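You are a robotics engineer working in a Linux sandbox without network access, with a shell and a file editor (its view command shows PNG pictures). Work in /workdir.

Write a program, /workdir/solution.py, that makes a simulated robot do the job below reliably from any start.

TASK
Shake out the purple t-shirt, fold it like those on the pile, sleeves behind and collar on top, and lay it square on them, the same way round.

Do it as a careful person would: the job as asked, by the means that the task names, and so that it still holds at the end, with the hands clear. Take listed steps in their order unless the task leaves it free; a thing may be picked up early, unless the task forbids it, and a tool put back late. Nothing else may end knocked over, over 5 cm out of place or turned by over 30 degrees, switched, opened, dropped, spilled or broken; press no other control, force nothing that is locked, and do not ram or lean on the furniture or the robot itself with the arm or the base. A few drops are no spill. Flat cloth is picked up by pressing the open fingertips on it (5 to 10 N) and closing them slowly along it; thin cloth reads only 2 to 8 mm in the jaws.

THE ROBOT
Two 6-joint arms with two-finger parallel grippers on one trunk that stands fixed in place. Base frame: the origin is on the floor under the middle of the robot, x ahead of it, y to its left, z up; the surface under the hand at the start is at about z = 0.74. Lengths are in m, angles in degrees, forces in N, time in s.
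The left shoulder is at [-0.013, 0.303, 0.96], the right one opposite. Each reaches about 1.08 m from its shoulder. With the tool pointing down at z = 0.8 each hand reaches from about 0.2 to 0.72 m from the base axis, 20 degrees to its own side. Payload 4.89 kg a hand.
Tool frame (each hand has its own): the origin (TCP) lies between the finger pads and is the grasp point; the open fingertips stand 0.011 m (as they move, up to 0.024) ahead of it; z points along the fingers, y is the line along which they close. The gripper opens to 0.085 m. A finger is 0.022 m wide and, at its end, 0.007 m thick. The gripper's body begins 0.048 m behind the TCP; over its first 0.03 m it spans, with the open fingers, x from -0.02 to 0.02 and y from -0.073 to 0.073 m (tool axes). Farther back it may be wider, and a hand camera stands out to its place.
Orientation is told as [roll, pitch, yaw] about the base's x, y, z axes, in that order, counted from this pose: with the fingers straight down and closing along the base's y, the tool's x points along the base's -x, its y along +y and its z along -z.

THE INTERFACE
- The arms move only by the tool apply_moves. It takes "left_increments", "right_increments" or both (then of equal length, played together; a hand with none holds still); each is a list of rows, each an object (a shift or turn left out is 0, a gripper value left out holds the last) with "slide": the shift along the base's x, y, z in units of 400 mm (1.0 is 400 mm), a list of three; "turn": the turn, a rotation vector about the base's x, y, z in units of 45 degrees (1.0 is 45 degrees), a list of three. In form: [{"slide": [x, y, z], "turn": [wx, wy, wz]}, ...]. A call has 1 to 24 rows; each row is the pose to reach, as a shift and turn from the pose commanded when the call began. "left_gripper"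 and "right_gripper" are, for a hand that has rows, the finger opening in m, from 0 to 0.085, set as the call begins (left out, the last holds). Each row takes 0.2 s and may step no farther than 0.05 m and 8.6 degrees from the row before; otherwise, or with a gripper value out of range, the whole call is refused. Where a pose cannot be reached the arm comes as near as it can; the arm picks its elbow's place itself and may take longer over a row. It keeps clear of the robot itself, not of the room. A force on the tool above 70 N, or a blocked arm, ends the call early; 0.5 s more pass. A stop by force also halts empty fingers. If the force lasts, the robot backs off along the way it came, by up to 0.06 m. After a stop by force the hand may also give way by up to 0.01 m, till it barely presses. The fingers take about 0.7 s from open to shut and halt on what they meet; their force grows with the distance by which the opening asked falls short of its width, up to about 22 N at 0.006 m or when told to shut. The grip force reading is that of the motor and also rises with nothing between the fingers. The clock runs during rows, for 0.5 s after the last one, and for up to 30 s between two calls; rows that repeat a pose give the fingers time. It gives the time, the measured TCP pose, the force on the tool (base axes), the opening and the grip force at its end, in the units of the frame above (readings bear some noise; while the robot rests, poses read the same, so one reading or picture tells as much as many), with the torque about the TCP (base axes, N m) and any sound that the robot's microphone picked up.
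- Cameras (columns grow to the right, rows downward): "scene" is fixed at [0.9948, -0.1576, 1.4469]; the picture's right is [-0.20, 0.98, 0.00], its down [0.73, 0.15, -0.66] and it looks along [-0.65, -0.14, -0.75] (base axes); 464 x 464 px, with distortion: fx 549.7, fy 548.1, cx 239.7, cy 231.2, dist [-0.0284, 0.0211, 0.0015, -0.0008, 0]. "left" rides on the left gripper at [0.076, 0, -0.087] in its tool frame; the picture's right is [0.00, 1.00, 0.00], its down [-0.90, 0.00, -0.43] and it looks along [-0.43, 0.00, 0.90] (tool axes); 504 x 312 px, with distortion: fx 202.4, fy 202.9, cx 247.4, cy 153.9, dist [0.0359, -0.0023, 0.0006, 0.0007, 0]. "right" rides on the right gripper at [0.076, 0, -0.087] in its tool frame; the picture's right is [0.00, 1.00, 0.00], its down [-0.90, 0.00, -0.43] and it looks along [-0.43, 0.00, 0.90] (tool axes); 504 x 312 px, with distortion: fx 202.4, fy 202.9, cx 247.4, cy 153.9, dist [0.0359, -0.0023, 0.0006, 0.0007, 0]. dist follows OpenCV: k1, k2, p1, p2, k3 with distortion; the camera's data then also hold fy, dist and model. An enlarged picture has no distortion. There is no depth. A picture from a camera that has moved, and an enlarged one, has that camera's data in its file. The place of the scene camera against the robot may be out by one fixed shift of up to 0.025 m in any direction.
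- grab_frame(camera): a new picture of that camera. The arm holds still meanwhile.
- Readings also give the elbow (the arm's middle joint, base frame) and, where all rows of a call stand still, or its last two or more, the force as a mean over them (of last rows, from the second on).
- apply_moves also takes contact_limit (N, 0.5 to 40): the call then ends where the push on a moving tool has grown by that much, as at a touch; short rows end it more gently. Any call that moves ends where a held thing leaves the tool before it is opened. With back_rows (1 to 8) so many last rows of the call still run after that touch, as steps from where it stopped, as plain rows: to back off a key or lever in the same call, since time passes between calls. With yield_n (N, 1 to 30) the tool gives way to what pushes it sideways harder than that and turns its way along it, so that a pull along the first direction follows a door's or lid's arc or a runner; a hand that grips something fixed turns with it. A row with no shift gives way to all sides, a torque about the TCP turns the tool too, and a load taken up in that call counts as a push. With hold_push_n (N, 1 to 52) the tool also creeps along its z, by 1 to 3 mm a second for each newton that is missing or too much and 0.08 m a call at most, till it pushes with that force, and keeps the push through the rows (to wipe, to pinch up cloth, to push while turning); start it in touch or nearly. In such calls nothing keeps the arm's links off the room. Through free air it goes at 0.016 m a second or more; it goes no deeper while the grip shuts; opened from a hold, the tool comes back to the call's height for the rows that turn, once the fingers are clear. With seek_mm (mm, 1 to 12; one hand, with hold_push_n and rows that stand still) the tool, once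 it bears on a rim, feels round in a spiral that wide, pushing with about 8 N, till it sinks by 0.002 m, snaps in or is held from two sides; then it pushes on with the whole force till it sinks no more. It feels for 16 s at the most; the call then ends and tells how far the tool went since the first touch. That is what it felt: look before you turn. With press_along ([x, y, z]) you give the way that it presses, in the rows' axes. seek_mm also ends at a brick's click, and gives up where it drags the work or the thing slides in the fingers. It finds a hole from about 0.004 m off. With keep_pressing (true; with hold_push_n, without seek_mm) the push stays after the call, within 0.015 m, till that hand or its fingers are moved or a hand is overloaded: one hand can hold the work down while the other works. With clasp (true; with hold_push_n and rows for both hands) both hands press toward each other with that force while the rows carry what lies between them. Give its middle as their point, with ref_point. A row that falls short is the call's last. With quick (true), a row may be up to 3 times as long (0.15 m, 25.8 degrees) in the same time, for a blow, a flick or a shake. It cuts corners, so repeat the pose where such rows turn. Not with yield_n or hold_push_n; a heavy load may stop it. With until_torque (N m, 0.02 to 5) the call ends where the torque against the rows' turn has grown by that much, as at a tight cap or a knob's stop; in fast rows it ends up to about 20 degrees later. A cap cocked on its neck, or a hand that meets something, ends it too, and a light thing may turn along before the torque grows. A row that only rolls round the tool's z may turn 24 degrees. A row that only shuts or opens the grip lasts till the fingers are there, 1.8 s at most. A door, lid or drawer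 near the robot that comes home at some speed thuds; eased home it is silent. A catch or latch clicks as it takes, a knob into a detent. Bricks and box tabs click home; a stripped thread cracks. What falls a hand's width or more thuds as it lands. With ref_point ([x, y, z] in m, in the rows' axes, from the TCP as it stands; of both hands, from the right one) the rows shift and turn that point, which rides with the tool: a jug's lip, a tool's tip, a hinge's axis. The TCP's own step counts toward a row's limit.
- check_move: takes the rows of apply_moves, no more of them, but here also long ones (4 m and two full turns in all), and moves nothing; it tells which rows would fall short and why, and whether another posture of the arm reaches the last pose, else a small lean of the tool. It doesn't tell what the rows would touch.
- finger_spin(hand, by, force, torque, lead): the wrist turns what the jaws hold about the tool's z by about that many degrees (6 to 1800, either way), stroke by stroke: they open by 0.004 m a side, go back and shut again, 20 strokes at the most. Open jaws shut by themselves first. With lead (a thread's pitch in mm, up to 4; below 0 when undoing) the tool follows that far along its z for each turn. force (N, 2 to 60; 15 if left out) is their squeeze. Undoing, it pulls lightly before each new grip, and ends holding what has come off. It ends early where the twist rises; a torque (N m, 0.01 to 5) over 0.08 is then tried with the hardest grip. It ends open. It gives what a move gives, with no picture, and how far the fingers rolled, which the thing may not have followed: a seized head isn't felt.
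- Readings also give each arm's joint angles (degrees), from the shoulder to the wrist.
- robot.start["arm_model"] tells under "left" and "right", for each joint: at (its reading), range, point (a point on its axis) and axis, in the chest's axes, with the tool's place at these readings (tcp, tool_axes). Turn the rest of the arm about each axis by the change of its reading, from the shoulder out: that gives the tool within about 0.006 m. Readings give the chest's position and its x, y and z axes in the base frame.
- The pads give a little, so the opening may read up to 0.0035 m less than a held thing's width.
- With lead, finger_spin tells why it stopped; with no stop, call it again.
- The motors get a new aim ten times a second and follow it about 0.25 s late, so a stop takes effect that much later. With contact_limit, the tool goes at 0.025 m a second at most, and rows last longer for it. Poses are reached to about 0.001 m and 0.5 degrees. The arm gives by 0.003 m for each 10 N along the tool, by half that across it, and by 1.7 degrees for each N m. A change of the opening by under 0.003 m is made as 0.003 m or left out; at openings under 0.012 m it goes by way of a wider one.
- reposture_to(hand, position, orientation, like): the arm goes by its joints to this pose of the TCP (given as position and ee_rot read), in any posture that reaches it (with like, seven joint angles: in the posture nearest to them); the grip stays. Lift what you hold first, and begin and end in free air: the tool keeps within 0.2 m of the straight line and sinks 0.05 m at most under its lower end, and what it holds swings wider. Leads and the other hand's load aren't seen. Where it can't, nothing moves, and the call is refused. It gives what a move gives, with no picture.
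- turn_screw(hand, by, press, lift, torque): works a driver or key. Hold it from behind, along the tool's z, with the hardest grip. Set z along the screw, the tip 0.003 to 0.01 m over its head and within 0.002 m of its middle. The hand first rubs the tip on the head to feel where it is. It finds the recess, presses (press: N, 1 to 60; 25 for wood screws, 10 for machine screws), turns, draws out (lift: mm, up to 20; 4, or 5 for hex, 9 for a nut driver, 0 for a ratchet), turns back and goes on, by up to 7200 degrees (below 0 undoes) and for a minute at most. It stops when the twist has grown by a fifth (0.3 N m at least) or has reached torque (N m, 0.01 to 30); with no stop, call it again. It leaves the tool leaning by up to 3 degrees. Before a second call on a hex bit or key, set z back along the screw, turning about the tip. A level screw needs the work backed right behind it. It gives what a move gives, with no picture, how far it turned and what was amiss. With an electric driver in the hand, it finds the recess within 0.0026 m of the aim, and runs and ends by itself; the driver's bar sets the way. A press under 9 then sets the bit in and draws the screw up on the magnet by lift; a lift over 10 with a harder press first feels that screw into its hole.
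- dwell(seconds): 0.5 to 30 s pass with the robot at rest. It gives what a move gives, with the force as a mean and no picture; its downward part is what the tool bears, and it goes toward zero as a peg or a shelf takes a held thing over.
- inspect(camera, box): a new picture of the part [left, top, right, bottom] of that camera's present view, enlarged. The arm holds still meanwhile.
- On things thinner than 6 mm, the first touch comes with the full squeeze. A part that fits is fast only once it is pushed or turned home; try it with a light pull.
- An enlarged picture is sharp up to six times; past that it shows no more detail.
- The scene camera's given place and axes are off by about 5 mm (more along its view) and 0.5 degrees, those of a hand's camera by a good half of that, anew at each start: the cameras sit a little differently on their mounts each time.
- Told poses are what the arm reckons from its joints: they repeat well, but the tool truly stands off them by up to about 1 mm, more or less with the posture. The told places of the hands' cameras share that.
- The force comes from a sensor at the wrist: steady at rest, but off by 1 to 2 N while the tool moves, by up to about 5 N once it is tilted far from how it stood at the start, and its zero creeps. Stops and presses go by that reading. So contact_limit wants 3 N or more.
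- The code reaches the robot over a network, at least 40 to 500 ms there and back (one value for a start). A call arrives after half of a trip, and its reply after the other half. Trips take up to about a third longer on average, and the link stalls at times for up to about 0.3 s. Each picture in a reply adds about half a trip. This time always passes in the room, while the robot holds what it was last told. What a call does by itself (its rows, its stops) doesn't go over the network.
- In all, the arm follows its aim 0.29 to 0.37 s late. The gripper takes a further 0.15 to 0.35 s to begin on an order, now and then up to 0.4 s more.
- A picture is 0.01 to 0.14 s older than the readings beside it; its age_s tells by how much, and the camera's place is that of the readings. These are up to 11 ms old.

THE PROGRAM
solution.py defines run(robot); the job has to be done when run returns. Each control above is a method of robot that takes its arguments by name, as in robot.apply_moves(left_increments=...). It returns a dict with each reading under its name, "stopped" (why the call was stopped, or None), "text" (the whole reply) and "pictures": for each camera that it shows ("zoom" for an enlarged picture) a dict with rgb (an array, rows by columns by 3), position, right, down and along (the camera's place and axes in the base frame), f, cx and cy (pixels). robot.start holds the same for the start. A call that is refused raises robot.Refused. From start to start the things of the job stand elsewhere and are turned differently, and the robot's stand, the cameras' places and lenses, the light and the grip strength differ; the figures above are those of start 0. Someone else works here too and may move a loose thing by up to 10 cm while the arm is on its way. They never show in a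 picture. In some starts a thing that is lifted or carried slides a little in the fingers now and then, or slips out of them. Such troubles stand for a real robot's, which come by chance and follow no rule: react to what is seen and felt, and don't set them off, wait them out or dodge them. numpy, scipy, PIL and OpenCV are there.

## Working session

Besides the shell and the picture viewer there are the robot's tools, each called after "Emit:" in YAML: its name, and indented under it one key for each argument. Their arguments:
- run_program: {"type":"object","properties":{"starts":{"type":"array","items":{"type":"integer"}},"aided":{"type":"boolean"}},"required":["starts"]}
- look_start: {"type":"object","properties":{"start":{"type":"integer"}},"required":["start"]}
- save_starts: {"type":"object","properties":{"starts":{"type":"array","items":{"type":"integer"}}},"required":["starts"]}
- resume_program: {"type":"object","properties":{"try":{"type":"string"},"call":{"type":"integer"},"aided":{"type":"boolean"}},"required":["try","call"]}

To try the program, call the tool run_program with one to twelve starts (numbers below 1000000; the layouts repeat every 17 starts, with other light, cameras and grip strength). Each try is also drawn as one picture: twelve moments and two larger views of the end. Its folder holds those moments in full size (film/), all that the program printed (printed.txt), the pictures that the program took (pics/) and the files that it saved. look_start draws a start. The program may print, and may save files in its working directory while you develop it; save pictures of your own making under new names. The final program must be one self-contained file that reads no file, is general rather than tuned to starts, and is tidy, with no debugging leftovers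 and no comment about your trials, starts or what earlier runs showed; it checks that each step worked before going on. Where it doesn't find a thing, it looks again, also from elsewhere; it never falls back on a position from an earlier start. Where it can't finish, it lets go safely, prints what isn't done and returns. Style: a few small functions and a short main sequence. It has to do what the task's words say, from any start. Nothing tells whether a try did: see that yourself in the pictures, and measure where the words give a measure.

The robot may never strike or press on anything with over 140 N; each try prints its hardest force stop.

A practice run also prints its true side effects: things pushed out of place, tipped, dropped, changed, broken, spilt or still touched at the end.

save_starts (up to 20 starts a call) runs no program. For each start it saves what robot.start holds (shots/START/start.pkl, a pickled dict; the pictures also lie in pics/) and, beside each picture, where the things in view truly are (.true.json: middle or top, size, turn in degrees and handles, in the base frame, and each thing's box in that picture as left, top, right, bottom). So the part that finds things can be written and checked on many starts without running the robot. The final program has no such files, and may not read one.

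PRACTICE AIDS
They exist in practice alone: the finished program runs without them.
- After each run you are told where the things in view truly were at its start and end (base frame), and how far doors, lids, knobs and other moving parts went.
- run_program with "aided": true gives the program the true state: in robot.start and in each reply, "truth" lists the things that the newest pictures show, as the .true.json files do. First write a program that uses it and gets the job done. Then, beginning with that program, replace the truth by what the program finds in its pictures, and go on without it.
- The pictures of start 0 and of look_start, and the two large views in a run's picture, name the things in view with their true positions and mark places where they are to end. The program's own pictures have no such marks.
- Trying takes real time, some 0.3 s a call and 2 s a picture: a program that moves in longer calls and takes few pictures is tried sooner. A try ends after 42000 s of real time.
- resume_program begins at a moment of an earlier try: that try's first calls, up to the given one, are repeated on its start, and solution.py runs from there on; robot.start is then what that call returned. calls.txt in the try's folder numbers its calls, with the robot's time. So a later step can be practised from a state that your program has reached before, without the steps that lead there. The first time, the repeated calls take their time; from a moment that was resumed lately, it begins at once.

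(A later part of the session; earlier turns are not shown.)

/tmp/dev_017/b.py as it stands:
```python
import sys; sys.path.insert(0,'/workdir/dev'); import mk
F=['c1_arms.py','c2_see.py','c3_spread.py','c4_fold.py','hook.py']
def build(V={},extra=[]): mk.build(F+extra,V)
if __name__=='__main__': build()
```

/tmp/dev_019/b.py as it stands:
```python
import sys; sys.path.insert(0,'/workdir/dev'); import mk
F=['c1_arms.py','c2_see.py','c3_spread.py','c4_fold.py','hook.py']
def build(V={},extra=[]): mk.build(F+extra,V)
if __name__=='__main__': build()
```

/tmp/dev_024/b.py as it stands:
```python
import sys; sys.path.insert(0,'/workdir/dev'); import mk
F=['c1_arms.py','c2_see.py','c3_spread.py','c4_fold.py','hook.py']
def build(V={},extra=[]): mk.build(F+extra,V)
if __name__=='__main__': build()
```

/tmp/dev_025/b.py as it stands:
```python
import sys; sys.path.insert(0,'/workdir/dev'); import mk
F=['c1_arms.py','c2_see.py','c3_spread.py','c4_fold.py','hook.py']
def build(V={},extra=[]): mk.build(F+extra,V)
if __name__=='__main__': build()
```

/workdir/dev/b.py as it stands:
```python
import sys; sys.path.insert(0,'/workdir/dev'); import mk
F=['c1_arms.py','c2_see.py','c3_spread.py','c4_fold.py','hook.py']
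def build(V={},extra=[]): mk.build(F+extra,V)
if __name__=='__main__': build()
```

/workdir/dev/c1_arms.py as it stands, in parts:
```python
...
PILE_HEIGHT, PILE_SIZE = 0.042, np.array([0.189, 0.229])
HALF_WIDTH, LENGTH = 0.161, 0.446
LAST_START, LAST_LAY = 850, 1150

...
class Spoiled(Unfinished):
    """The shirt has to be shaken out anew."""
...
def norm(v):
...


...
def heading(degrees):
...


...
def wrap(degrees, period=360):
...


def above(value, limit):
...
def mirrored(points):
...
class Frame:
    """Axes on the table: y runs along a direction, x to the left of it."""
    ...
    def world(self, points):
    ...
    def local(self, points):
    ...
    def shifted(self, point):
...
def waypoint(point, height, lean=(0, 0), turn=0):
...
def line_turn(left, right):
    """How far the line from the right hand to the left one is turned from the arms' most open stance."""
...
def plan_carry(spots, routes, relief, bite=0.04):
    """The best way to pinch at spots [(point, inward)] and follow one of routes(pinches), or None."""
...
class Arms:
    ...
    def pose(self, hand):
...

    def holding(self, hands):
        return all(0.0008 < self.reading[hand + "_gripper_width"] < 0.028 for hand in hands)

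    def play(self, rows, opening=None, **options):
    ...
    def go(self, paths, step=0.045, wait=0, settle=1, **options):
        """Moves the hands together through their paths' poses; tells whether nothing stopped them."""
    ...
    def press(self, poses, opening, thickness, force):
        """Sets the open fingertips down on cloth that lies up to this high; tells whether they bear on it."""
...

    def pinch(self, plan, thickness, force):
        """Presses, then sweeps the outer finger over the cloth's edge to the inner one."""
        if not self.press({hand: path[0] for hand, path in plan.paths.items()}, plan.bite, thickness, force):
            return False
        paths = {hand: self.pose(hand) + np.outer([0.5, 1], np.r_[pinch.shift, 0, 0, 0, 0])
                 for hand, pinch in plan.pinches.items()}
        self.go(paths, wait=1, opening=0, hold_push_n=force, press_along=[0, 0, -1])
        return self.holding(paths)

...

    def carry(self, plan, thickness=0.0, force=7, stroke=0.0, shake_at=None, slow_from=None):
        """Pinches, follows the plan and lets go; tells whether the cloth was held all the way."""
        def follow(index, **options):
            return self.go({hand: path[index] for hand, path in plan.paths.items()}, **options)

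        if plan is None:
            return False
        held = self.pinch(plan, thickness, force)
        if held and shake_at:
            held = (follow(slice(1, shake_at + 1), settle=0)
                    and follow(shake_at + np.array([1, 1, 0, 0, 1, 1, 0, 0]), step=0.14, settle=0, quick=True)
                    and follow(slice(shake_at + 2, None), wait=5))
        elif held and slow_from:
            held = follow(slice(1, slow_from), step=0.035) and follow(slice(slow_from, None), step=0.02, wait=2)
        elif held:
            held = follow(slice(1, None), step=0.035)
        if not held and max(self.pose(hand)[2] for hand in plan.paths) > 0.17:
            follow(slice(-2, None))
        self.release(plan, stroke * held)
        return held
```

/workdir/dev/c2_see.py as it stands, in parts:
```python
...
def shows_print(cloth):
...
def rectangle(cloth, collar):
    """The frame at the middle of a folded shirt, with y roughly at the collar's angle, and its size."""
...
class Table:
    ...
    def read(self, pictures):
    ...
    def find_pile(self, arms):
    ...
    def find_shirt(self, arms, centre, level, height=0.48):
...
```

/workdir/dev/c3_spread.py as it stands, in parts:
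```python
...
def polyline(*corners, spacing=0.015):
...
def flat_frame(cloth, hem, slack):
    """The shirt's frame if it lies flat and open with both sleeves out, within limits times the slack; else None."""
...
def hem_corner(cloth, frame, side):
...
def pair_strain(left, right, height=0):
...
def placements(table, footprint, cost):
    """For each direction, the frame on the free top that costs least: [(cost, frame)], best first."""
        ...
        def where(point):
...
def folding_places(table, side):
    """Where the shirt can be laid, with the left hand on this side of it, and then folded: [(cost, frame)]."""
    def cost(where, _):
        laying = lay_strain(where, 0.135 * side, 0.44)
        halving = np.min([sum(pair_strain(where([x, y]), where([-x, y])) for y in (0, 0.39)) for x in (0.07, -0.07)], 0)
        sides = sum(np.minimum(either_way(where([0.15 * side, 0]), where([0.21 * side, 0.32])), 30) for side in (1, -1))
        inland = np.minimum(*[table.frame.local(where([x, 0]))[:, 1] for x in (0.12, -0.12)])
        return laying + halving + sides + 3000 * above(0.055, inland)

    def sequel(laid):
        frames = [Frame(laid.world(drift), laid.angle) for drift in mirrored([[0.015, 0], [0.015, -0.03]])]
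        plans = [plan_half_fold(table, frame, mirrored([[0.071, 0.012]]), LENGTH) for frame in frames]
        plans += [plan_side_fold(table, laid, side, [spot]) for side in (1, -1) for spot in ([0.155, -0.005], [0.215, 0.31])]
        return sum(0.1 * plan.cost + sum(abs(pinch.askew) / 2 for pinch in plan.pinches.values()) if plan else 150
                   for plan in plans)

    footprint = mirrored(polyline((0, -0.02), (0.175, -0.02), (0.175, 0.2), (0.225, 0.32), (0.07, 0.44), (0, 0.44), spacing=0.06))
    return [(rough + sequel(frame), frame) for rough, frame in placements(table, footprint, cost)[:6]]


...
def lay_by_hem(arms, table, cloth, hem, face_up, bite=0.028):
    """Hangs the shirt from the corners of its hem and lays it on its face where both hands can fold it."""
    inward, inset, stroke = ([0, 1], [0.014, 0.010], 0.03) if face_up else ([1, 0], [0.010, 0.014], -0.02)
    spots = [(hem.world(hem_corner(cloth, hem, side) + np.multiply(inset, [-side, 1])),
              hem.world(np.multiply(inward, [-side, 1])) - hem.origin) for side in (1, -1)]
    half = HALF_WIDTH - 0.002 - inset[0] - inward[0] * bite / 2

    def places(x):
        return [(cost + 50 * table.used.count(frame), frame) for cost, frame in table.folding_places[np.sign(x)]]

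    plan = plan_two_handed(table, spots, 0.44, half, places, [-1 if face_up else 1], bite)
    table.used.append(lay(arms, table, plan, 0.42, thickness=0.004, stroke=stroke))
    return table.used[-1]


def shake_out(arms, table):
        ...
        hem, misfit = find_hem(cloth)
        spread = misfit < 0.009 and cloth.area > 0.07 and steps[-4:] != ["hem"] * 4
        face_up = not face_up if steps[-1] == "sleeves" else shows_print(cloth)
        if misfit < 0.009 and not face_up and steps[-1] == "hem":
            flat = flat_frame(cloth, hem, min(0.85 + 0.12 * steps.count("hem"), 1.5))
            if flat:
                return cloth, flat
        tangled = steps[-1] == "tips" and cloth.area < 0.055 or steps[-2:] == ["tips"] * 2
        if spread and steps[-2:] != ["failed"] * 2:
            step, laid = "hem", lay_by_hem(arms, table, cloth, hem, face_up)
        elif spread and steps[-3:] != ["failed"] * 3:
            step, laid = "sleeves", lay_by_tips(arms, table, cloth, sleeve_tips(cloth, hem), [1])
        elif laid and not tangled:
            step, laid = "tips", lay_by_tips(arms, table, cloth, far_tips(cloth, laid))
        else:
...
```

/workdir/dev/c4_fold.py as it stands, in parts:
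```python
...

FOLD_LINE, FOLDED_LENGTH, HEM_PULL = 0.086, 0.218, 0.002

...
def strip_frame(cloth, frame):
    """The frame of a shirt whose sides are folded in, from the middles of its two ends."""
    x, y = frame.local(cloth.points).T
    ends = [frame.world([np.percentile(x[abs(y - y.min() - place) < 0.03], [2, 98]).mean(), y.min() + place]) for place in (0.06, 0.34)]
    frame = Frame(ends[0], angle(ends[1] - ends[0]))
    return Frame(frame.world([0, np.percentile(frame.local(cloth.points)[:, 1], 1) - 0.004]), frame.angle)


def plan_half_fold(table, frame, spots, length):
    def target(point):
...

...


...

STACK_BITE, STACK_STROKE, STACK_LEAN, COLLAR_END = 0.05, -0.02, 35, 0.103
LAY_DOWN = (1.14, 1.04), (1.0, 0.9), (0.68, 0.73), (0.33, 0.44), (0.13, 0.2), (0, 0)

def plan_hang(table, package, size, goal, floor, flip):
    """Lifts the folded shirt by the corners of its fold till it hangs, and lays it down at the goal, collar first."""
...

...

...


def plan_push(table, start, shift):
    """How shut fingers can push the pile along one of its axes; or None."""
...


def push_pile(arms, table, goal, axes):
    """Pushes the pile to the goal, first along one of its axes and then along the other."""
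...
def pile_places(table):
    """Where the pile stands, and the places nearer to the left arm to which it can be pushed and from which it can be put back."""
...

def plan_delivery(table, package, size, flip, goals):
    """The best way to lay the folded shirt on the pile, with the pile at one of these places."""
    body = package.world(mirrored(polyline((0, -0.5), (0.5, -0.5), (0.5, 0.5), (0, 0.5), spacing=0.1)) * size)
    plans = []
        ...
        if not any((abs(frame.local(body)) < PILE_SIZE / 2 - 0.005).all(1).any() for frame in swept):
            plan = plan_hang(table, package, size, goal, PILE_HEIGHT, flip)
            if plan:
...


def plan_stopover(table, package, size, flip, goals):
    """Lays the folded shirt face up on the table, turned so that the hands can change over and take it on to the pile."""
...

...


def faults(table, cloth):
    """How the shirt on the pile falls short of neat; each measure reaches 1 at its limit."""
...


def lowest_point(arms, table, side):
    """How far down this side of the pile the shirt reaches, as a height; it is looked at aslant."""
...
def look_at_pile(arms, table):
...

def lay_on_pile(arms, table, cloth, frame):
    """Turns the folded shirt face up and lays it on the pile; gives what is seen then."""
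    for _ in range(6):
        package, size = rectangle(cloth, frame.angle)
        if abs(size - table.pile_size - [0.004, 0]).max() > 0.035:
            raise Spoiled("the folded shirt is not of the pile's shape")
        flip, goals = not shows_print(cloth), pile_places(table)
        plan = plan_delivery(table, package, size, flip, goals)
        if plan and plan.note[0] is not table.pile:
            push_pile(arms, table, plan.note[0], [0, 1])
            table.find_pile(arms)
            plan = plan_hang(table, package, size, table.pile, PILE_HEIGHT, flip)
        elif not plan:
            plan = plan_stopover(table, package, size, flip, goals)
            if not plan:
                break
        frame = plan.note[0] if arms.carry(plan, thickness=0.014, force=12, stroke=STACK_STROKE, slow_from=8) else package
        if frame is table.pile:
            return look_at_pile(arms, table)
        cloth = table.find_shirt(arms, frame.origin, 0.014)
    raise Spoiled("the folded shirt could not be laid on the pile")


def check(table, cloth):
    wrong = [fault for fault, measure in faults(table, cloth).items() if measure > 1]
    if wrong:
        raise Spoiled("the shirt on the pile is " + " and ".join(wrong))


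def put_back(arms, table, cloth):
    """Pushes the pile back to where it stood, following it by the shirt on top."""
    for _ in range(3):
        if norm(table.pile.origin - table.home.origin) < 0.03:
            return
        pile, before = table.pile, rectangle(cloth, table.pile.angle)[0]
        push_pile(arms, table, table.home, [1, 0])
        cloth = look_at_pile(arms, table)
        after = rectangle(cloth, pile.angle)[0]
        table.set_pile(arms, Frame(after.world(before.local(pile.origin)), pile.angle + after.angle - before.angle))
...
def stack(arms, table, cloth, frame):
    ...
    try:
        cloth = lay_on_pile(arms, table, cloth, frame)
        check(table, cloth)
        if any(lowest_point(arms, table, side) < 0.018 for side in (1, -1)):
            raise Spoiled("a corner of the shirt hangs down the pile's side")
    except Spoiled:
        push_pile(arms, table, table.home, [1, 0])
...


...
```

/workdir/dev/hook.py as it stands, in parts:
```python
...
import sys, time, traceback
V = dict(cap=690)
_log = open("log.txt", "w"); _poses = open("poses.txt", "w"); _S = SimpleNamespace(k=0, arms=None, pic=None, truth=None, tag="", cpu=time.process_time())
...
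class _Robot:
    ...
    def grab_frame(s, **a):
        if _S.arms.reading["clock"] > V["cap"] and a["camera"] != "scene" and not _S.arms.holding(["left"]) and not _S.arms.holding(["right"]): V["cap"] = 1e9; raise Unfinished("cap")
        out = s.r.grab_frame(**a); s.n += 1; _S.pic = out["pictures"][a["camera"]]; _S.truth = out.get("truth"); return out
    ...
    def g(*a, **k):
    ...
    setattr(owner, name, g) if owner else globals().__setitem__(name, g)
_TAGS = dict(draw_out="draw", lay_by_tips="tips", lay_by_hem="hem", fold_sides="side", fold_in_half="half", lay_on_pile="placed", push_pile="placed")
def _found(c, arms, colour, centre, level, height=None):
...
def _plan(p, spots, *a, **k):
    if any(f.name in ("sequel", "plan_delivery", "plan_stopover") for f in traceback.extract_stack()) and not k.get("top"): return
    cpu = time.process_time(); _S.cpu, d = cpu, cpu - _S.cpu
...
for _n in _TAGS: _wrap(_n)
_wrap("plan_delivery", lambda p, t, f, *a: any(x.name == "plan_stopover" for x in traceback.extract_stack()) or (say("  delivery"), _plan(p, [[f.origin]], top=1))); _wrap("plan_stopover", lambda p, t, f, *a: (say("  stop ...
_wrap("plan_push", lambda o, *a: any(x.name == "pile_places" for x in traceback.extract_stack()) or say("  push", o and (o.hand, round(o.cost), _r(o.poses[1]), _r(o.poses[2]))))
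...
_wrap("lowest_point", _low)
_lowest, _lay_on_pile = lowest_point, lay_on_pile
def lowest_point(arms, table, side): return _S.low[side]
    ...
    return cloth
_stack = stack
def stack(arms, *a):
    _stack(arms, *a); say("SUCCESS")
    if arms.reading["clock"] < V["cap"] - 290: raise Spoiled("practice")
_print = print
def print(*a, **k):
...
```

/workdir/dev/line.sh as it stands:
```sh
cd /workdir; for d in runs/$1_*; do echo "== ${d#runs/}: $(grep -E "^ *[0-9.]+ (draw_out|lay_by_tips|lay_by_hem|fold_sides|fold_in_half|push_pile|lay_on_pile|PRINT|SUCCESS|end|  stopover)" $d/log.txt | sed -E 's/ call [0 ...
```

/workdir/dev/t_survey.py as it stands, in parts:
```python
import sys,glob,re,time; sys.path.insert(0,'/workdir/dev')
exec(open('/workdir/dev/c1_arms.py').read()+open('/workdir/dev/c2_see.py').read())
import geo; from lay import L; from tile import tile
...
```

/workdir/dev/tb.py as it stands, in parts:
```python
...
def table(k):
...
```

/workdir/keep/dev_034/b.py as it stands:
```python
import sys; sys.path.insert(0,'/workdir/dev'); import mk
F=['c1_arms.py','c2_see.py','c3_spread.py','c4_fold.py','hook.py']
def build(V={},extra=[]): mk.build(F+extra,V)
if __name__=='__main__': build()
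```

```bash
cd /workdir; cat > /tmp/ed1.py <<'EOF'
import re
def sub(path, old, new, count=1):
    s = open(path).read()
    assert s.count(old) >= 1, (path, old[:60])
    assert count != 1 or s.count(old) == 1, (path, old[:60], s.count(old))
    open(path, 'w').write(s.replace(old, new))
c1, c3, c4, hk = 'dev/c1_arms.py', 'dev/c3_spread.py', 'dev/c4_fold.py', 'dev/hook.py'

# c1: least thickness of a pinch
sub(c1, '''    def holding(self, hands):
        return all(0.0008 < self.reading[hand + "_gripper_width"] < 0.028 for hand in hands)
''', '''    def holding(self, hands, least):
        return all(least < self.reading[hand + "_gripper_width"] < 0.028 for hand in hands)
''')
sub(c1, 'def pinch(self, plan, thickness, force):', 'def pinch(self, plan, thickness, force, least):')
sub(c1, '''inner one."""
        if not self.press''', '''inner one; tells whether they hold this much."""
        if not self.press''')
sub(c1, 'return self.holding(paths)', 'return self.holding(paths, least)')
sub(c1, 'def carry(self, plan, thickness=0.0, force=7, stroke=0.0,', 'def carry(self, plan, thickness=0.0, force=7, least=0.0008, stroke=0.0,')
sub(c1, 'held = self.pinch(plan, thickness, force)', 'held = self.pinch(plan, thickness, force, least)')
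sub(c1, 'LAST_START, LAST_LAY = 850, 1150', 'LAST_START, LAST_LAY = 1800, 2300')

# c3
sub(c3, '''    return [(rough + sequel(frame), frame) for rough, frame in placements(table, footprint, cost)[:6]]
''', '''    places = [(rough + 1500 * ahead, frame.shifted([0, ahead])) for rough, frame in placements(table, footprint, cost)[:6]
              for ahead in (0, 0.025)]
    return sorted(((rough + sequel(frame), frame) for rough, frame in places), key=lambda option: option[0])[:8]
''')
sub(c3, '''    spots = [(hem.world(hem_corner(cloth, hem, side) + np.multiply(inset, [-side, 1])),
              hem.world(np.multiply(inward, [-side, 1])) - hem.origin) for side in (1, -1)]
    half = HALF_WIDTH - 0.002 - inset[0] - inward[0] * bite / 2
''', '''    spots, half = [], HALF_WIDTH - 0.002 - inset[0] - inward[0] * bite / 2
    for side in (1, -1):
        asides = np.array([0, 0.02, 0.04, 0.06])
        points = hem.world(hem_corner(cloth, hem, side) + (inset + np.outer(asides, [1, 0])) * [-side, 1])
        first_on_table = np.argmax(table.frame.local(points)[:, 1] > 0.022)
        spots.append((points[first_on_table], hem.world(np.multiply(inward, [-side, 1])) - hem.origin))
        half -= asides[first_on_table] / 2
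''')
sub(c3, '''        spread = misfit < 0.009 and cloth.area > 0.07 and steps[-4:] != ["hem"] * 4
        face_up = not face_up if steps[-1] == "sleeves" else shows_print(cloth)
        if misfit < 0.009 and not face_up and steps[-1] == "hem":
            flat = flat_frame(cloth, hem, min(0.85 + 0.12 * steps.count("hem"), 1.5))
            if flat:
                return cloth, flat
        tangled = steps[-1] == "tips" and cloth.area < 0.055 or steps[-2:] == ["tips"] * 2
        if spread and steps[-2:] != ["failed"] * 2:
            step, laid = "hem", lay_by_hem(arms, table, cloth, hem, face_up)
        elif spread and steps[-3:] != ["failed"] * 3:
''', '''        spread = misfit < 0.009 and cloth.area > 0.07
        face_up = not face_up if steps[-1] == "sleeves" else shows_print(cloth)
        if spread and not face_up and steps[-1] == "hem":
            flat = flat_frame(cloth, hem, min(0.85 + 0.12 * steps.count("hem"), 1.5))
            if flat and any(plan_half_fold(table, flat, mirrored([[0.078, depth]]), LENGTH) for depth in (0.012, 0.03)):
                return cloth, flat
        tries = 2 if spread and hem.local(cloth.outline)[:, 1].max() < LENGTH - 0.05 else 4
        stuck = steps[-tries:] == ["hem"] * tries or steps[-2:] == ["failed"] * 2
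        tangled = steps[-1] == "tips" and cloth.area < 0.055 or steps[-2:] == ["tips"] * 2
        if spread and not stuck:
            step, laid = "hem", lay_by_hem(arms, table, cloth, hem, face_up)
        elif spread and "sleeves" not in steps[-5:] and steps[-3:] != ["failed"] * 3:
''')

# c4
sub(c4, 'FOLD_LINE, FOLDED_LENGTH, HEM_PULL = 0.086, 0.218, 0.002', 'FOLD_LINE, FOLDED_LENGTH, HEM_PULL = 0.085, 0.213, 0.007')
sub(c4, '0.05, -0.02, 35, 0.103', '0.05, -0.02, 35, 0.111')
sub(c4, '''def plan_half_fold(''', '''def end_corners(cloth, frame, inset, depth):
    """Spots just inside the two corners of the cloth's end that lies away from the collar."""
    x, y = frame.local(cloth.points).T
    places = np.percentile(x[y < np.percentile(y, 1) + 0.04], [99, 1]) - [inset, -inset]
    return np.array([[place, y[abs(x - place) < 0.008].min(initial=y.max()) + depth] for place in places])


def plan_half_fold(''')
sub(c4, '''        x, y = frame.local(cloth.points).T
        edges = np.percentile(x[y < 0.035], [99, 1])
        plans = (plan_half_fold(table, frame, [[place, y[abs(x - place) < 0.008].min() + depth] for place in places], y.max())
                 for places in (edges - [0.016, -0.016], edges - [0.008, -0.008]))
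''', '''        y = frame.local(cloth.points)[:, 1]
        plans = (plan_half_fold(table, frame, end_corners(cloth, frame, inset, depth), y.max()) for inset in (0.016, 0.008))
''')
s = open(c4).read()
a, b = s.index('def plan_hang('), s.index('def plan_push(')
s = s[:a] + '''def plan_hang(table, package, goal, floor):
    """Lifts the folded shirt by the corners of its fold till it hangs, and lays it down face up at the goal, collar first."""
    start, flip = package.frame, package.face_down

    def way(pinch, turn):
        x, y = start.local(pinch.held)
        hang, low, twist = package.size[1] / 2 - y + 0.012 + 0.01 * flip, floor + 0.025, turn - 2 * flip * pinch.askew
        top = low + hang + 0.01
        lifted, over = start.world([0, y + 0.08]), goal.world([0, COLLAR_END + (LAY_DOWN[0][0] - 1) * hang])
        points = [waypoint(start.world([x, y + ahead]), height) for ahead, height in ((0.03, 0.07), (0.06, 0.16), (0.08, top))]
        points += [waypoint(lifted + k * (over - lifted) + x * heading(start.angle + 90 + k * turn), top, turn=k * twist)
                   for k in (0.3, 0.6, 0.9)]
        return points + [waypoint(goal.world([-x if flip else x, COLLAR_END + (short - 1) * hang]), low + high * hang,
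                                  -STACK_LEAN * (1 - 0.6 * short) * goal.y, twist) for short, high in LAY_DOWN]

    def routes(pinches):
        stance = line_turn(pinches["left"].held, pinches["right"].held)
        turn = wrap(stance + goal.angle - start.angle + 180 * flip) - stance
        if abs(stance + turn) < 125:
            yield abs(turn) / 4, [way(pinch, turn) for pinch in pinches.values()], goal

    return plan_carry([(corner, start.y) for corner in start.world(package.corners)], routes, table.relief, STACK_BITE)


''' + s[b:]
open(c4, 'w').write(s)
sub(c4, 'def plan_delivery(table, package, size, flip, goals):', 'def plan_delivery(table, package, goals):')
sub(c4, 'body = package.world(mirrored(polyline((0, -0.5), (0.5, -0.5), (0.5, 0.5), (0, 0.5), spacing=0.1)) * size)',
        'body = package.frame.world(mirrored(polyline((0, -0.5), (0.5, -0.5), (0.5, 0.5), (0, 0.5), spacing=0.1)) * package.size)')
sub(c4, 'plan = plan_hang(table, package, size, goal, PILE_HEIGHT, flip)', 'plan = plan_hang(table, package, goal, PILE_HEIGHT)')
s = open(c4).read()
a, b = s.index('def plan_stopover('), s.index('def faults(')
s = s[:a] + '''def plan_stopover(table, package, goals):
    """Lays the folded shirt face up on the table, turned so that the hands can change over and take it on to the pile."""
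    def cost(where, _):
        ends = [(where([0.07, y]), where([-0.07, y]), height) for y, height in ((-0.09, 0), (0.08, 0.25))]
        inland = np.minimum(*[table.frame.local(where([x, -0.125]))[:, 1] for x in (0.07, -0.07)])
        return sum(pair_strain(a, b, height) + pair_strain(b, a, height) for a, b, height in ends) / 2 + 3000 * above(0.045, inland)

    plans, corners = [], mirrored([[package.size[0] / 2 - 0.02, 0.01 - package.size[1] / 2]])
    for _, stop in placements(table, mirrored([[0.08, 0.09], [0.08, -0.11]]), cost)[:12]:
        plan = plan_hang(table, package, stop, 0)
        sequel = plan and plan_delivery(table, SimpleNamespace(frame=stop, size=package.size, corners=corners, face_down=False), goals)
        if sequel:
            plan.cost += sequel.cost
            plans.append(plan)
    return min(plans, key=lambda plan: plan.cost, default=None)


''' + s[b:]
a, b = s.index('def lay_on_pile('), s.index('def check(')
s = s[:a] + '''def lay_on_pile(arms, table, cloth, frame):
    """Turns the folded shirt face up and lays it on the pile; gives what is seen then."""
    misses = 0
    for _ in range(6):
        frame, size = rectangle(cloth, frame.angle)
        if abs(size - table.pile_size - [0.004, 0]).max() > 0.035:
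            raise Spoiled("the folded shirt is not of the pile's shape")
        corners = end_corners(cloth, frame, 0.02 + 0.004 * misses, STACK_BITE / 2 - 0.006 + 0.004 * misses)
        package, goals = SimpleNamespace(frame=frame, size=size, corners=corners, face_down=not shows_print(cloth)), pile_places(table)
        plan = plan_delivery(table, package, goals) or plan_stopover(table, package, goals)
        if not plan:
            break
        if plan.note[0] in goals[1:]:
            push_pile(arms, table, plan.note[0], [0, 1])
            table.find_pile(arms)
            plan = plan_hang(table, package, table.pile, PILE_HEIGHT)
        if arms.carry(plan, thickness=0.014, force=12, least=0.0045, stroke=STACK_STROKE, slow_from=8):
            frame = plan.note[0]
        else:
            misses += 1
        if frame is table.pile:
            return look_at_pile(arms, table)
        cloth = table.find_shirt(arms, frame.origin, 0.014)
    raise Spoiled("the folded shirt could not be laid on the pile")


def pat_flat(arms, table, cloth):
    """Presses down the ridges that the fingers have left in the shirt on the pile; gives what is seen then."""
    frame, size = rectangle(cloth, table.pile.angle)
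    for spot in frame.world(mirrored([[0.06, 0.045 - size[1] / 2]])):
        plan = plan_carry([(spot, frame.y)], lambda _: [(0, [[waypoint(spot, 0.1)]])], table.relief)
        if plan:
            arms.press({hand: path[0] for hand, path in plan.paths.items()}, opening=0.03, thickness=0.024, force=6)
            arms.go({hand: [arms.pose(hand) + [0, 0, 0.09, 0, 0, 0]] for hand in plan.paths}, settle=0)
    return look_at_pile(arms, table)


''' + s[b:]
open(c4, 'w').write(s)
sub(c4, '''def check(table, cloth):
    wrong = [fault for fault, measure in faults(table, cloth).items() if measure > 1]''', '''def check(table, cloth, slack=1.0):
    wrong = [fault for fault, measure in faults(table, cloth).items() if measure > slack]''')
sub(c4, '''        cloth = lay_on_pile(arms, table, cloth, frame)
        check(table, cloth)
        if any(lowest_point(arms, table, side) < 0.018 for side in (1, -1)):''', '''        cloth = lay_on_pile(arms, table, cloth, frame)
        check(table, cloth, slack=1.3)
        cloth = pat_flat(arms, table, cloth)
        check(table, cloth)
        if any(lowest_point(arms, table, side) < 0.012 for side in (1, -1)):''')

# hook
s = open(hk).read()
a, b = s.index('_lowest, _lay_on_pile ='), s.index('_stack = stack')
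s = s[:a] + s[b:]
s = s.replace('''    if arms.reading["clock"] < V["cap"] - 290: raise Spoiled("practice")\n''', '')
s = s.replace('V = dict(cap=690)', 'V = dict(cap=1e5)')
s = s.replace(''' and a["camera"] != "scene" and not _S.arms.holding(["left"]) and not _S.arms.holding(["right"])''', '')
s = s.replace('[[f.origin]]', '[[f.frame.origin]]')
s = s.replace('push_pile="placed")', 'push_pile="placed", pat_flat="placed")')
s = s.replace('f.name in ("sequel", "plan_delivery", "plan_stopover")', 'f.name in ("sequel", "plan_delivery", "plan_stopover", "folding_places")')
open(hk, 'w').write(s)
EOF
python3 /tmp/ed1.py && python3 dev/b.py && sed -i 's/|lay_on_pile|/|lay_on_pile|pat_flat|/' dev/line.sh && cat > dev/t_hang.py <<'EOF'
from tb import *
from types import SimpleNamespace as NS
S=np.array([.178,.208])
def show(p): return p and (round(p.cost),[(h[0],int(p.pinches[h].askew),int(m.norm(q[0,3:5])),int(m.norm(q[:,3:5]).max()),int(m.norm(q[-1,3:5]))) for h,q in p.paths.items()])
def pushes(t,g):
    x,y=t.pile.local(g.origin).round(3); L=[(t.pile,[x,0]),(t.pile.shifted([x,0]),[0,y]),(g,[0,-y]),(t.pile.shifted([x,0]),[-x,0])]
    return [(lambda o:o and (o.hand[0],round(o.cost)))(m.plan_push(t,f,np.array(s))) for f,s in L if any(s)]
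def pack(f,down,S=S): return NS(frame=f,size=S,corners=m.mirrored([[S[0]/2-.022,.019-S[1]/2]]),face_down=down)
if __name__=='__main__':
  for k in map(int,sys.argv[1:]):
    t=table(k); t0=time.time(); G=m.pile_places(t)
    print(k,'pile',t.frame.local(t.pile.origin).round(2),'goals',[(100*t.pile.local(g.origin)).round().astype(int).tolist() for g in G],round(time.time()-t0,1))
    for side in (1,-1):
        t0=time.time(); P=m.folding_places(t,side)
        print('   places',side,[(round(c),(100*t.frame.local(f.origin)).round().astype(int).tolist(),round(m.wrap(f.angle-t.frame.angle))) for c,f in P[:5]],round(time.time()-t0))
        f=P[0][1]; pk=m.Frame(f.world([0,.32]),f.angle); t0=time.time()
        p=m.plan_delivery(t,pack(pk,True),G)
        print('  ',side,'package',t.frame.local(pk.origin).round(2),round(m.wrap(pk.angle)),end=' ')
        if not p:
            s=m.plan_stopover(t,pack(pk,True),G); print('STOP',show(s),s and (t.frame.local(s.note[0].origin).round(2),round(m.wrap(s.note[0].angle)),t.frame.local(s.note[0].world([[.07,-.125],[-.07,-.125]]))[:,1].round(3)),end=' ')
            p=s and m.plan_delivery(t,pack(s.note[0],False,S+[0,.015]),G)
        print(show(p),p and (t.pile.local(p.note[0].origin).round(2),pushes(t,p.note[0])),round(time.time()-t0,1),'s',flush=True)
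EOF
cd dev; export OMP_NUM_THREADS=1; (timeout 570 python3 t_hang.py 0 2 4 6 8 10 12 14 16 > /tmp/h1.txt 2>&1 &) ; timeout 570 python3 t_hang.py 1 3 5 7 9 11 13 15 > /tmp/h2.txt 2>&1; cat /tmp/h1.txt /tmp/h2.txt
```

```text
[]
0 pile [-0.41  0.25] goals [[0, 0], [0, -3], [0, -6], [0, -9], [0, -12], [0, -15], [6, 0], [6, -3], [6, -6], [6, -9], [6, -12], [6, -15], [12, 0], [12, -3], [12, -6], [12, -9], [12, -12], [12, -15], [12, -18]] 1.5
   places 1 [(230, [-26, 22], 80), (263, [-27, 25], 90), (276, [-24, 25], 90), (285, [-23, 22], 80), (519, [-22, 25], 100)] 18
   1 package [0.06 0.27] 34 STOP (1094, [('l', 0, 22, 38, 31), ('r', 0, 15, 27, 23)]) (array([0.05, 0.18]), -96, array([0.152, 0.044])) None None 60.8 s
   places -1 [(331, [14, 29], -100), (336, [12, 29], -100), (364, [15, 26], -90), (433, [17, 26], -90), (476, [17, 19], -80)] 18
   -1 package [-0.18  0.24] -146 STOP (1037, [('r', 0, 7, 33, 33), ('l', 0, 30, 50, 48)]) (array([0.05, 0.13]), 64, array([0.11 , 0.242])) (606, [('l', 0, 0, 64, 37), ('r', 0, 30, 30, 16)]) (array([ 0.12, -0.18]), [('r', 4), ('r', 4), ('r', 4), ('r', 4)]) 56.0 s
2 pile [-0.39  0.23] goals [[0, 0], [0, -3], [0, -6], [6, 0], [6, -3], [6, -6], [6, -9], [6, -12], [12, 0], [12, -3], [12, -6], [12, -9], [12, -12]] 1.3
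   places 1 [(302, [-22, 29], 90), (309, [-25, 29], 90), (360, [-22, 29], 100), (375, [-22, 27], 80), (405, [-21, 19], 70)] 17
   1 package [0.1  0.29] 44 STOP (782, [('l', 0, 22, 37, 31), ('r', 0, 14, 30, 23)]) (array([0.03, 0.18]), -86, array([0.134, 0.044])) (503, [('l', 0, 7, 40, 27), ('r', 0, 29, 29, 0)]) (array([ 0.12, -0.12]), [('r', 4), ('r', 4), ('l', 16), ('r', 4)]) 44.8 s
   places -1 [(353, [16, 22], -80), (381, [18, 22], -80), (418, [18, 26], -90), (437, [14, 33], -110), (460, [16, 26], -90)] 15
   -1 package [-0.16  0.28] -126 STOP (604, [('r', 0, 0, 30, 30), ('l', 0, 30, 30, 16)]) (array([-0.04,  0.17]), 44, array([0.104, 0.244])) (457, [('l', 0, 0, 40, 30), ('r', 0, 30, 30, 0)]) (array([ 0.12, -0.12]), [('r', 4), ('r', 4), ('l', 16), ('r', 4)]) 46.0 s
4 pile [-0.37  0.23] goals [[0, 0], [6, 0], [12, 0], [12, -3], [12, -6], [12, -9]] 1.1
   places 1 [(496, [-19, 22], 90), (576, [-22, 21], 80), (596, [-22, 22], 90), (748, [-17, 16], 70), (817, [-24, 20], 80)] 16
   1 package [0.13 0.22] 45 STOP (1086, [('l', 0, 14, 33, 33), ('r', 0, 7, 37, 7)]) (array([0.07, 0.17]), -105, array([0.166, 0.045])) None None 20.3 s
   places -1 [(381, [18, 24], -90), (410, [20, 24], -90), (565, [18, 28], -100), (622, [20, 28], -100), (629, [20, 17], -80)] 15
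   -1 package [-0.14  0.24] -135 STOP (712, [('r', 0, 0, 29, 29), ('l', 0, 29, 33, 27)]) (array([-0.  ,  0.12]), 45, array([0.053, 0.193])) (569, [('l', 0, 0, 69, 33), ('r', 0, 29, 29, 7)]) (array([ 0.12, -0.09]), [('r', 2), ('r', 2), ('l', 48), ('r', 2)]) 19.6 s
6 pile [-0.41  0.19] goals [[0, 0], [6, 0], [6, -3], [12, 0], [12, -3], [12, -6]] 0.7
   places 1 [(162, [-24, 30], 90), (175, [-24, 27], 80), (206, [-21, 23], 70), (213, [-22, 33], 100), (218, [-21, 30], 90)] 16
   1 package [0.08 0.3 ] 45 STOP (446, [('l', 0, 7, 33, 33), ('r', 0, 15, 33, 15)]) (array([-0.02,  0.17]), -105, array([0.167, 0.046])) (324, [('l', 0, 0, 53, 38), ('r', 0, 30, 30, 0)]) (array([0., 0.]), []) 24.5 s
   places -1 [(272, [12, 37], -120), (275, [15, 38], -100), (295, [12, 38], -100), (295, [18, 21], -80), (296, [16, 22], -80)] 17
   -1 package [-0.16  0.21] -165 (260, [('r', 0, 0, 21, 0), ('l', 0, 15, 53, 23)]) (array([0., 0.]), []) 0.4 s
8 pile [-0.37  0.21] goals [[0, 0], [6, 0], [12, 0], [12, -3], [12, -6]] 0.8
   places 1 [(315, [-26, 19], 70), (331, [-24, 23], 80), (371, [-24, 30], 90), (517, [-22, 30], 90), (613, [-23, 20], 70)] 20
   1 package [0.04 0.3 ] 24 STOP (617, [('l', 0, 15, 31, 31), ('r', 0, 0, 30, 7)]) (array([0.04, 0.17]), -106, array([0.165, 0.044])) (447, [('l', 0, 7, 42, 37), ('r', 0, 45, 45, 7)]) (array([ 0.12, -0.  ]), [('r', 2), ('r', 2)]) 20.6 s
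   places -1 [(587, [16, 22], -90), (606, [15, 32], -100), (639, [14, 30], -110), (721, [13, 31], -120), (754, [18, 32], -100)] 16
   -1 package [-0.16  0.22] -136 STOP (504, [('r', 0, 0, 30, 30), ('l', 0, 30, 30, 27)]) (array([-0.04,  0.18]), 44, array([0.11, 0.25])) (379, [('l', 0, 0, 54, 33), ('r', 0, 30, 30, 30)]) (array([ 0.06, -0.  ]), [('r', 2), ('r', 2)]) 13.2 s
10 pile [-0.38  0.26] goals [[0, 0], [6, 0], [12, 0]] 0.8
   places 1 [(291, [-10, 5], 0), (296, [14, 16], -60), (343, [8, 8], -20), (344, [12, 17], -60), (350, [-10, 8], 0)] 19
   1 package [-0.1   0.37] -1 STOP (251, [('l', 0, 0, 30, 30), ('r', 0, 7, 47, 47)]) (array([-0.16,  0.12]), 89, array([0.048, 0.188])) (134, [('l', 0, 7, 30, 30), ('r', 0, 22, 33, 33)]) (array([0., 0.]), []) 10.9 s
   places -1 [(214, [-11, 47], 160), (222, [-6, 44], -180), (238, [-10, 44], 160), (249, [-6, 47], -180), (260, [-7, 46], 170)] 19
   -1 package [0.   0.17] 159 (48, [('r', 0, 0, 27, 27), ('l', 0, 7, 23, 23)]) (array([0., 0.]), []) 1.1 s
1 pile [-0.4   0.25] goals [[0, 0], [0, -3], [0, -6], [0, -9], [0, -12], [0, -15], [6, 0], [6, -3], [6, -6], [6, -9], [6, -12], [6, -15], [6, -18], [12, 0], [12, -3], [12, -6], [12, -9], [12, -12], [12, -15], [12, -18]] 1.7
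   places 1 [(121, [-8, 7], 0), (124, [-4, 8], -10), (169, [-8, 9], 0), (170, [-4, 11], -10), (203, [6, 10], -20)] 25
   1 package [-0.08  0.39] -1 STOP (276, [('l', 0, 0, 29, 29), ('r', 0, 7, 47, 45)]) (array([-0.16,  0.2 ]), 89, array([0.127, 0.267])) (170, [('l', 0, 0, 37, 33), ('r', 0, 29, 30, 30)]) (array([0., 0.]), []) 39.4 s
   places -1 [(124, [-4, 47], -180), (140, [-4, 44], -180), (152, [-12, 47], 160), (153, [-11, 48], 170), (161, [-12, 45], 160)] 20
   -1 package [-0.04  0.15] 179 (67, [('r', 0, 0, 33, 33), ('l', 0, 7, 37, 37)]) (array([0., 0.]), []) 6.1 s
3 pile [-0.38  0.21] goals [[0, 0], [0, -3], [0, -6], [0, -9], [0, -12], [6, 0], [6, -3], [6, -6], [6, -9], [6, -12], [6, -15], [12, 0], [12, -3], [12, -6], [12, -9], [12, -12], [12, -15], [12, -18]] 1.3
   places 1 [(347, [-4, 7], -10), (358, [-11, 5], 0), (366, [-11, 7], 0), (381, [3, 9], -20), (432, [2, 12], -20)] 25
   1 package [-0.09  0.39] -11 STOP (298, [('l', 0, 0, 30, 30), ('r', 0, 7, 45, 45)]) (array([-0.08,  0.13]), 99, array([0.081, 0.219])) (171, [('l', 0, 7, 31, 31), ('r', 0, 22, 29, 27)]) (array([0., 0.]), []) 28.2 s
   places -1 [(231, [-10, 44], 170), (247, [-11, 46], 170), (250, [-4, 45], -180), (253, [-4, 42], -180), (262, [-19, 48], 150)] 19
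   -1 package [-0.05  0.12] 169 (50, [('r', 0, 0, 30, 30), ('l', 0, 7, 33, 33)]) (array([0., 0.]), []) 5.0 s
5 pile [-0.4   0.19] goals [[0, 0], [0, -3], [0, -6], [0, -9], [6, 0], [6, -3], [6, -6], [12, 0], [12, -3]] 0.7
   places 1 [(85, [-8, 6], 0), (93, [-3, 8], -10), (110, [15, 19], -60), (111, [-11, 8], 10), (115, [2, 11], -20)] 15
   1 package [-0.08  0.38] 0 STOP (220, [('l', 0, 0, 30, 30), ('r', 0, 7, 45, 45)]) (array([-0.03,  0.16]), 100, array([0.113, 0.25 ])) (127, [('l', 0, 0, 30, 30), ('r', 0, 30, 47, 47)]) (array([0., 0.]), []) 23.1 s
   places -1 [(79, [-4, 46], -180), (80, [-9, 48], 170), (97, [-15, 44], 160), (115, [-4, 44], -180), (116, [-9, 46], 170)] 20
   -1 package [-0.04  0.14] 180 (36, [('r', 0, 0, 30, 30), ('l', 0, 7, 22, 22)]) (array([0., 0.]), []) 3.4 s
7 pile [-0.38  0.23] goals [[0, 0], [0, -3], [0, -6], [0, -9], [0, -12], [6, 0], [6, -3], [6, -6], [6, -9], [6, -12], [12, 0], [12, -3], [12, -6], [12, -9]] 1.1
   places 1 [(141, [-4, 8], -10), (169, [-7, 5], 0), (180, [-4, 11], -10), (196, [11, 14], -50), (204, [6, 11], -20)] 17
   1 package [-0.09  0.4 ] -11 STOP (233, [('l', 0, 0, 30, 30), ('r', 0, 7, 22, 7)]) (array([-0.13,  0.17]), -81, array([0.214, 0.076])) (454, [('l', 0, 0, 30, 30), ('r', 0, 45, 54, 54)]) (array([0., 0.]), []) 33.6 s
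   places -1 [(120, [-9, 47], 170), (152, [-9, 45], 170), (161, [-5, 47], -180), (167, [-5, 44], -180), (168, [-13, 48], 160)] 16
   -1 package [-0.04  0.15] 169 (33, [('r', 0, 0, 33, 33), ('l', 0, 7, 30, 30)]) (array([0., 0.]), []) 4.9 s
9 pile [-0.35  0.25] goals [[0, 0], [6, 0], [6, -3], [6, -6], [6, -9], [6, -12], [12, 0], [12, -3], [12, -6], [12, -9], [12, -12]] 1.3
   places 1 [(281, [-22, 27], 90), (300, [-19, 27], 90), (375, [-19, 29], 100), (442, [-22, 30], 100), (570, [-19, 21], 80)] 18
   1 package [0.1  0.27] 45 STOP (679, [('l', 0, 15, 37, 37), ('r', 0, 7, 30, 16)]) (array([0.06, 0.17]), -105, array([0.169, 0.048])) (521, [('l', 0, 7, 31, 27), ('r', 0, 45, 45, 0)]) (array([ 0.12, -0.12]), [('r', 2), ('r', 2), ('r', 33), ('r', 2)]) 38.6 s
   places -1 [(360, [19, 30], -90), (377, [19, 21], -80), (385, [21, 30], -90), (428, [19, 29], -100), (554, [18, 33], -110)] 17
   -1 package [-0.13  0.3 ] -135 STOP (620, [('r', 0, 0, 30, 30), ('l', 0, 30, 30, 27)]) (array([-0.04,  0.18]), 45, array([0.112, 0.252])) (480, [('l', 0, 0, 47, 27), ('r', 0, 30, 30, 7)]) (array([ 0.06, -0.09]), [('r', 2), ('r', 2), ('r', 58), ('r', 2)]) 28.4 s
11 pile [-0.4   0.23] goals [[0, 0], [0, -3], [0, -6], [0, -9], [0, -12], [6, 0], [6, -3], [6, -6], [6, -9], [6, -12], [12, 0], [12, -3], [12, -6], [12, -9], [12, -12], [12, -15]] 1.3
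   places 1 [(205, [-26, 24], 80), (236, [-22, 18], 70), (248, [-23, 24], 80), (260, [-24, 27], 90), (266, [-27, 27], 90)] 17
   1 package [0.06 0.29] 35 STOP (624, [('l', 0, 14, 31, 31), ('r', 0, 7, 30, 22)]) (array([-0.01,  0.17]), -105, array([0.166, 0.045])) (472, [('l', 0, 7, 53, 31), ('r', 0, 45, 45, 7)]) (array([ 0.  , -0.12]), [('r', 2), ('r', 11)]) 48.1 s
   places -1 [(302, [16, 22], -80), (305, [15, 26], -90), (306, [14, 23], -80), (344, [14, 29], -100), (351, [12, 29], -100)] 16
   -1 package [-0.15  0.28] -125 (421, [('r', 0, 0, 33, 33), ('l', 0, 29, 54, 54)]) (array([ 0.  , -0.12]), [('r', 2), ('r', 11)]) 1.9 s
13 pile [-0.35  0.25] goals [[0, 0], [6, 0], [12, 0], [12, -3], [12, -6], [12, -9]] 1.1
   places 1 [(332, [-23, 27], 90), (440, [-24, 22], 80), (554, [-21, 29], 100), (597, [-23, 18], 70), (606, [-22, 22], 80)] 20
   1 package [0.09 0.27] 44 STOP (696, [('l', 0, 15, 30, 30), ('r', 0, 7, 31, 23)]) (array([-0.03,  0.15]), -116, array([0.178, 0.046])) (573, [('l', 0, 15, 57, 30), ('r', 0, 52, 52, 16)]) (array([0.12, 0.  ]), [('r', 3), ('r', 3)]) 27.2 s
```

```bash
cd /workdir; python3 - <<'EOF'
exec(open('/tmp/ed1.py').read().split('# c1:')[0])
sub(c4, '''    plans, corners = [], mirrored([[package.size[0] / 2 - 0.02, 0.01 - package.size[1] / 2]])
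''', '''    plans, size = [], package.size + [0.005, 0.025]
    corners = mirrored([size * [0.5, -0.5] + [-0.022, 0.019]])
''')
sub(c4, 'frame=stop, size=package.size, corners', 'frame=stop, size=size, corners')
EOF
python3 dev/b.py; cd dev; export OMP_NUM_THREADS=1; (timeout 570 python3 t_hang.py 0 12 14 8 > /tmp/h1.txt 2>&1 &) ; timeout 570 python3 t_hang.py 4 15 16 13 > /tmp/h2.txt 2>&1; sleep 60; cat /tmp/h1.txt /tmp/h2.txt
```

```text
[]
0 pile [-0.41  0.25] goals [[0, 0], [0, -3], [0, -6], [0, -9], [0, -12], [0, -15], [6, 0], [6, -3], [6, -6], [6, -9], [6, -12], [6, -15], [12, 0], [12, -3], [12, -6], [12, -9], [12, -12], [12, -15], [12, -18]] 1.4
   places 1 [(230, [-26, 22], 80), (263, [-27, 25], 90), (276, [-24, 25], 90), (285, [-23, 22], 80), (519, [-22, 25], 100)] 18
   1 package [0.06 0.27] 34 STOP (1112, [('l', 0, 22, 38, 31), ('r', 0, 15, 27, 23)]) (array([0.05, 0.18]), -96, array([0.152, 0.044])) None None 57.9 s
   places -1 [(331, [14, 29], -100), (336, [12, 29], -100), (364, [15, 26], -90), (433, [17, 26], -90), (476, [17, 19], -80)] 17
   -1 package [-0.18  0.24] -146 STOP (1066, [('r', 0, 7, 33, 33), ('l', 0, 30, 50, 48)]) (array([0.05, 0.13]), 64, array([0.11 , 0.242])) (606, [('l', 0, 0, 64, 37), ('r', 0, 30, 30, 16)]) (array([ 0.12, -0.18]), [('r', 4), ('r', 4), ('r', 4), ('r', 4)]) 55.3 s
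12 pile [-0.39  0.25] goals [[0, 0], [6, 0], [6, -3], [6, -6], [12, 0], [12, -3], [12, -6], [12, -9]] 1.3
   places 1 [(257, [-23, 30], 100), (289, [-21, 30], 100), (353, [-25, 25], 90), (380, [-22, 25], 90), (460, [-20, 19], 70)] 18
   1 package [0.08 0.25] 55 STOP (672, [('l', 0, 15, 31, 31), ('r', 0, 22, 27, 21)]) (array([0.04, 0.19]), -85, array([0.138, 0.048])) (444, [('l', 0, 7, 57, 27), ('r', 0, 29, 29, 22)]) (array([ 0.12, -0.  ]), [('r', 2), ('r', 2)]) 29.8 s
   places -1 [(400, [17, 23], -90), (410, [18, 22], -80), (442, [16, 23], -80), (502, [14, 31], -110), (509, [12, 30], -110)] 15
   -1 package [-0.15  0.23] -135 STOP (574, [('r', 0, 0, 30, 30), ('l', 0, 22, 23, 10)]) (array([-0.09,  0.18]), 45, array([0.108, 0.248])) (471, [('l', 0, 0, 50, 23), ('r', 0, 30, 30, 22)]) (array([ 0.06, -0.06]), [('r', 2), ('r', 2), ('r', 225), ('r', 2)]) 27.6 s
14 pile [-0.37  0.19] goals [[0, 0], [0, -3], [0, -6], [6, 0], [6, -3], [6, -6], [12, 0], [12, -3], [12, -6]] 0.6
   places 1 [(221, [-22, 28], 90), (229, [-21, 27], 80), (253, [-20, 28], 90), (290, [-18, 20], 70), (330, [-21, 29], 100)] 18
   1 package [0.1  0.28] 45 STOP (727, [('l', 0, 15, 33, 31), ('r', 0, 22, 30, 27)]) (array([0.05, 0.19]), -85, array([0.141, 0.051])) (459, [('l', 0, 7, 57, 30), ('r', 0, 30, 30, 7)]) (array([-0.  , -0.06]), [('r', 4), ('r', 48)]) 30.3 s
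   places -1 [(332, [17, 21], -80), (358, [19, 20], -80), (371, [17, 25], -90), (386, [19, 25], -90), (393, [16, 33], -110)] 17
   -1 package [-0.15  0.26] -125 (448, [('r', 0, 0, 23, 22), ('l', 0, 30, 57, 42)]) (array([-0.  , -0.06]), [('r', 4), ('r', 48)]) 1.2 s
8 pile [-0.37  0.21] goals [[0, 0], [6, 0], [12, 0], [12, -3], [12, -6]] 0.8
   places 1 [(315, [-26, 19], 70), (331, [-24, 23], 80), (371, [-24, 30], 90), (517, [-22, 30], 90), (613, [-23, 20], 70)] 19
   1 package [0.04 0.3 ] 24 STOP (659, [('l', 0, 15, 37, 30), ('r', 0, 22, 30, 21)]) (array([0.06, 0.19]), -86, array([0.139, 0.049])) (396, [('l', 0, 7, 43, 40), ('r', 0, 29, 29, 10)]) (array([ 0.12, -0.  ]), [('r', 2), ('r', 2)]) 20.7 s
4 pile [-0.37  0.23] goals [[0, 0], [6, 0], [12, 0], [12, -3], [12, -6], [12, -9]] 1.0
   places 1 [(496, [-19, 22], 90), (576, [-22, 21], 80), (596, [-22, 22], 90), (748, [-17, 16], 70), (817, [-24, 20], 80)] 17
   1 package [0.13 0.22] 45 STOP (1110, [('l', 0, 14, 40, 31), ('r', 0, 22, 22, 22)]) (array([0.08, 0.18]), -95, array([0.153, 0.046])) (862, [('l', 0, 22, 64, 33), ('r', 0, 52, 52, 7)]) (array([ 0.12, -0.09]), [('r', 2), ('r', 2), ('l', 48), ('r', 2)]) 20.3 s
   places -1 [(381, [18, 24], -90), (410, [20, 24], -90), (565, [18, 28], -100), (622, [20, 28], -100), (629, [20, 17], -80)] 15
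   -1 package [-0.14  0.24] -135 STOP (736, [('r', 0, 0, 29, 29), ('l', 0, 29, 33, 27)]) (array([-0.  ,  0.12]), 45, array([0.053, 0.193])) (569, [('l', 0, 0, 69, 33), ('r', 0, 29, 29, 7)]) (array([ 0.12, -0.09]), [('r', 2), ('r', 2), ('l', 48), ('r', 2)]) 19.5 s
15 pile [-0.37  0.22] goals [[0, 0], [0, -3], [0, -6], [0, -9], [0, -12], [6, 0], [6, -3], [6, -6], [6, -9], [6, -12], [6, -15], [12, 0], [12, -3], [12, -6], [12, -9], [12, -12], [12, -15], [12, -18]] 1.5
   places 1 [(93, [-2, 8], -10), (93, [-3, 6], 0), (126, [3, 11], -20), (137, [-3, 9], 0), (137, [-2, 10], -10)] 25
   1 package [-0.07  0.39] -10 STOP (235, [('l', 0, 0, 30, 30), ('r', 0, 7, 45, 45)]) (array([-0.02,  0.16]), 100, array([0.11 , 0.248])) (133, [('l', 0, 0, 27, 27), ('r', 0, 30, 33, 33)]) (array([0., 0.]), []) 45.6 s
   places -1 [(93, [-8, 48], 170), (98, [-13, 44], 160), (139, [-7, 45], 170), (141, [-16, 44], 150), (204, [6, 45], -160)] 19
   -1 package [-0.02  0.16] 170 (37, [('r', 0, 0, 30, 30), ('l', 0, 7, 33, 33)]) (array([0., 0.]), []) 4.7 s
16 pile [-0.39  0.25] goals [[0, 0], [6, 0], [12, 0], [12, -3], [12, -6]] 1.2
   places 1 [(132, [-21, 26], 90), (141, [-21, 30], 100), (176, [-19, 26], 90), (176, [-18, 20], 80), (187, [-19, 30], 100)] 18
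   1 package [0.11 0.26] 44 STOP (476, [('l', 0, 0, 33, 33), ('r', 0, 22, 33, 15)]) (array([-0.07,  0.17]), -106, array([0.172, 0.051])) (281, [('l', 0, 0, 54, 27), ('r', 0, 30, 30, 16)]) (array([0., 0.]), []) 17.0 s
   places -1 [(206, [19, 25], -90), (219, [20, 34], -100), (219, [17, 34], -100), (228, [18, 35], -110), (229, [22, 25], -90)] 13
   -1 package [-0.13  0.25] -136 (219, [('r', 0, 0, 23, 16), ('l', 0, 22, 52, 16)]) (array([0., 0.]), []) 0.3 s
13 pile [-0.35  0.25] goals [[0, 0], [6, 0], [12, 0], [12, -3], [12, -6], [12, -9]] 1.3
   places 1 [(332, [-23, 27], 90), (440, [-24, 22], 80), (554, [-21, 29], 100), (597, [-23, 18], 70), (606, [-22, 22], 80)] 18
   1 package [0.09 0.27] 44 STOP (714, [('l', 0, 15, 33, 31), ('r', 0, 22, 30, 22)]) (array([0.05, 0.19]), -86, array([0.136, 0.046])) (472, [('l', 0, 7, 58, 27), ('r', 0, 30, 43, 43)]) (array([0.12, 0.  ]), [('r', 3), ('r', 3)]) 24.7 s
   places -1 [(460, [16, 27], -90), (471, [16, 21], -80), (606, [15, 33], -100), (640, [19, 21], -80), (644, [19, 27], -90)] 15
   -1 package [-0.16  0.27] -136 STOP (869, [('r', 0, 7, 33, 33), ('l', 0, 29, 48, 42)]) (array([-0.01,  0.13]), 64, array([0.109, 0.24 ])) (409, [('l', 0, 0, 57, 30), ('r', 0, 30, 30, 16)]) (array([0.12, 0.  ]), [('r', 3), ('r', 3)]) 17.9 s
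```

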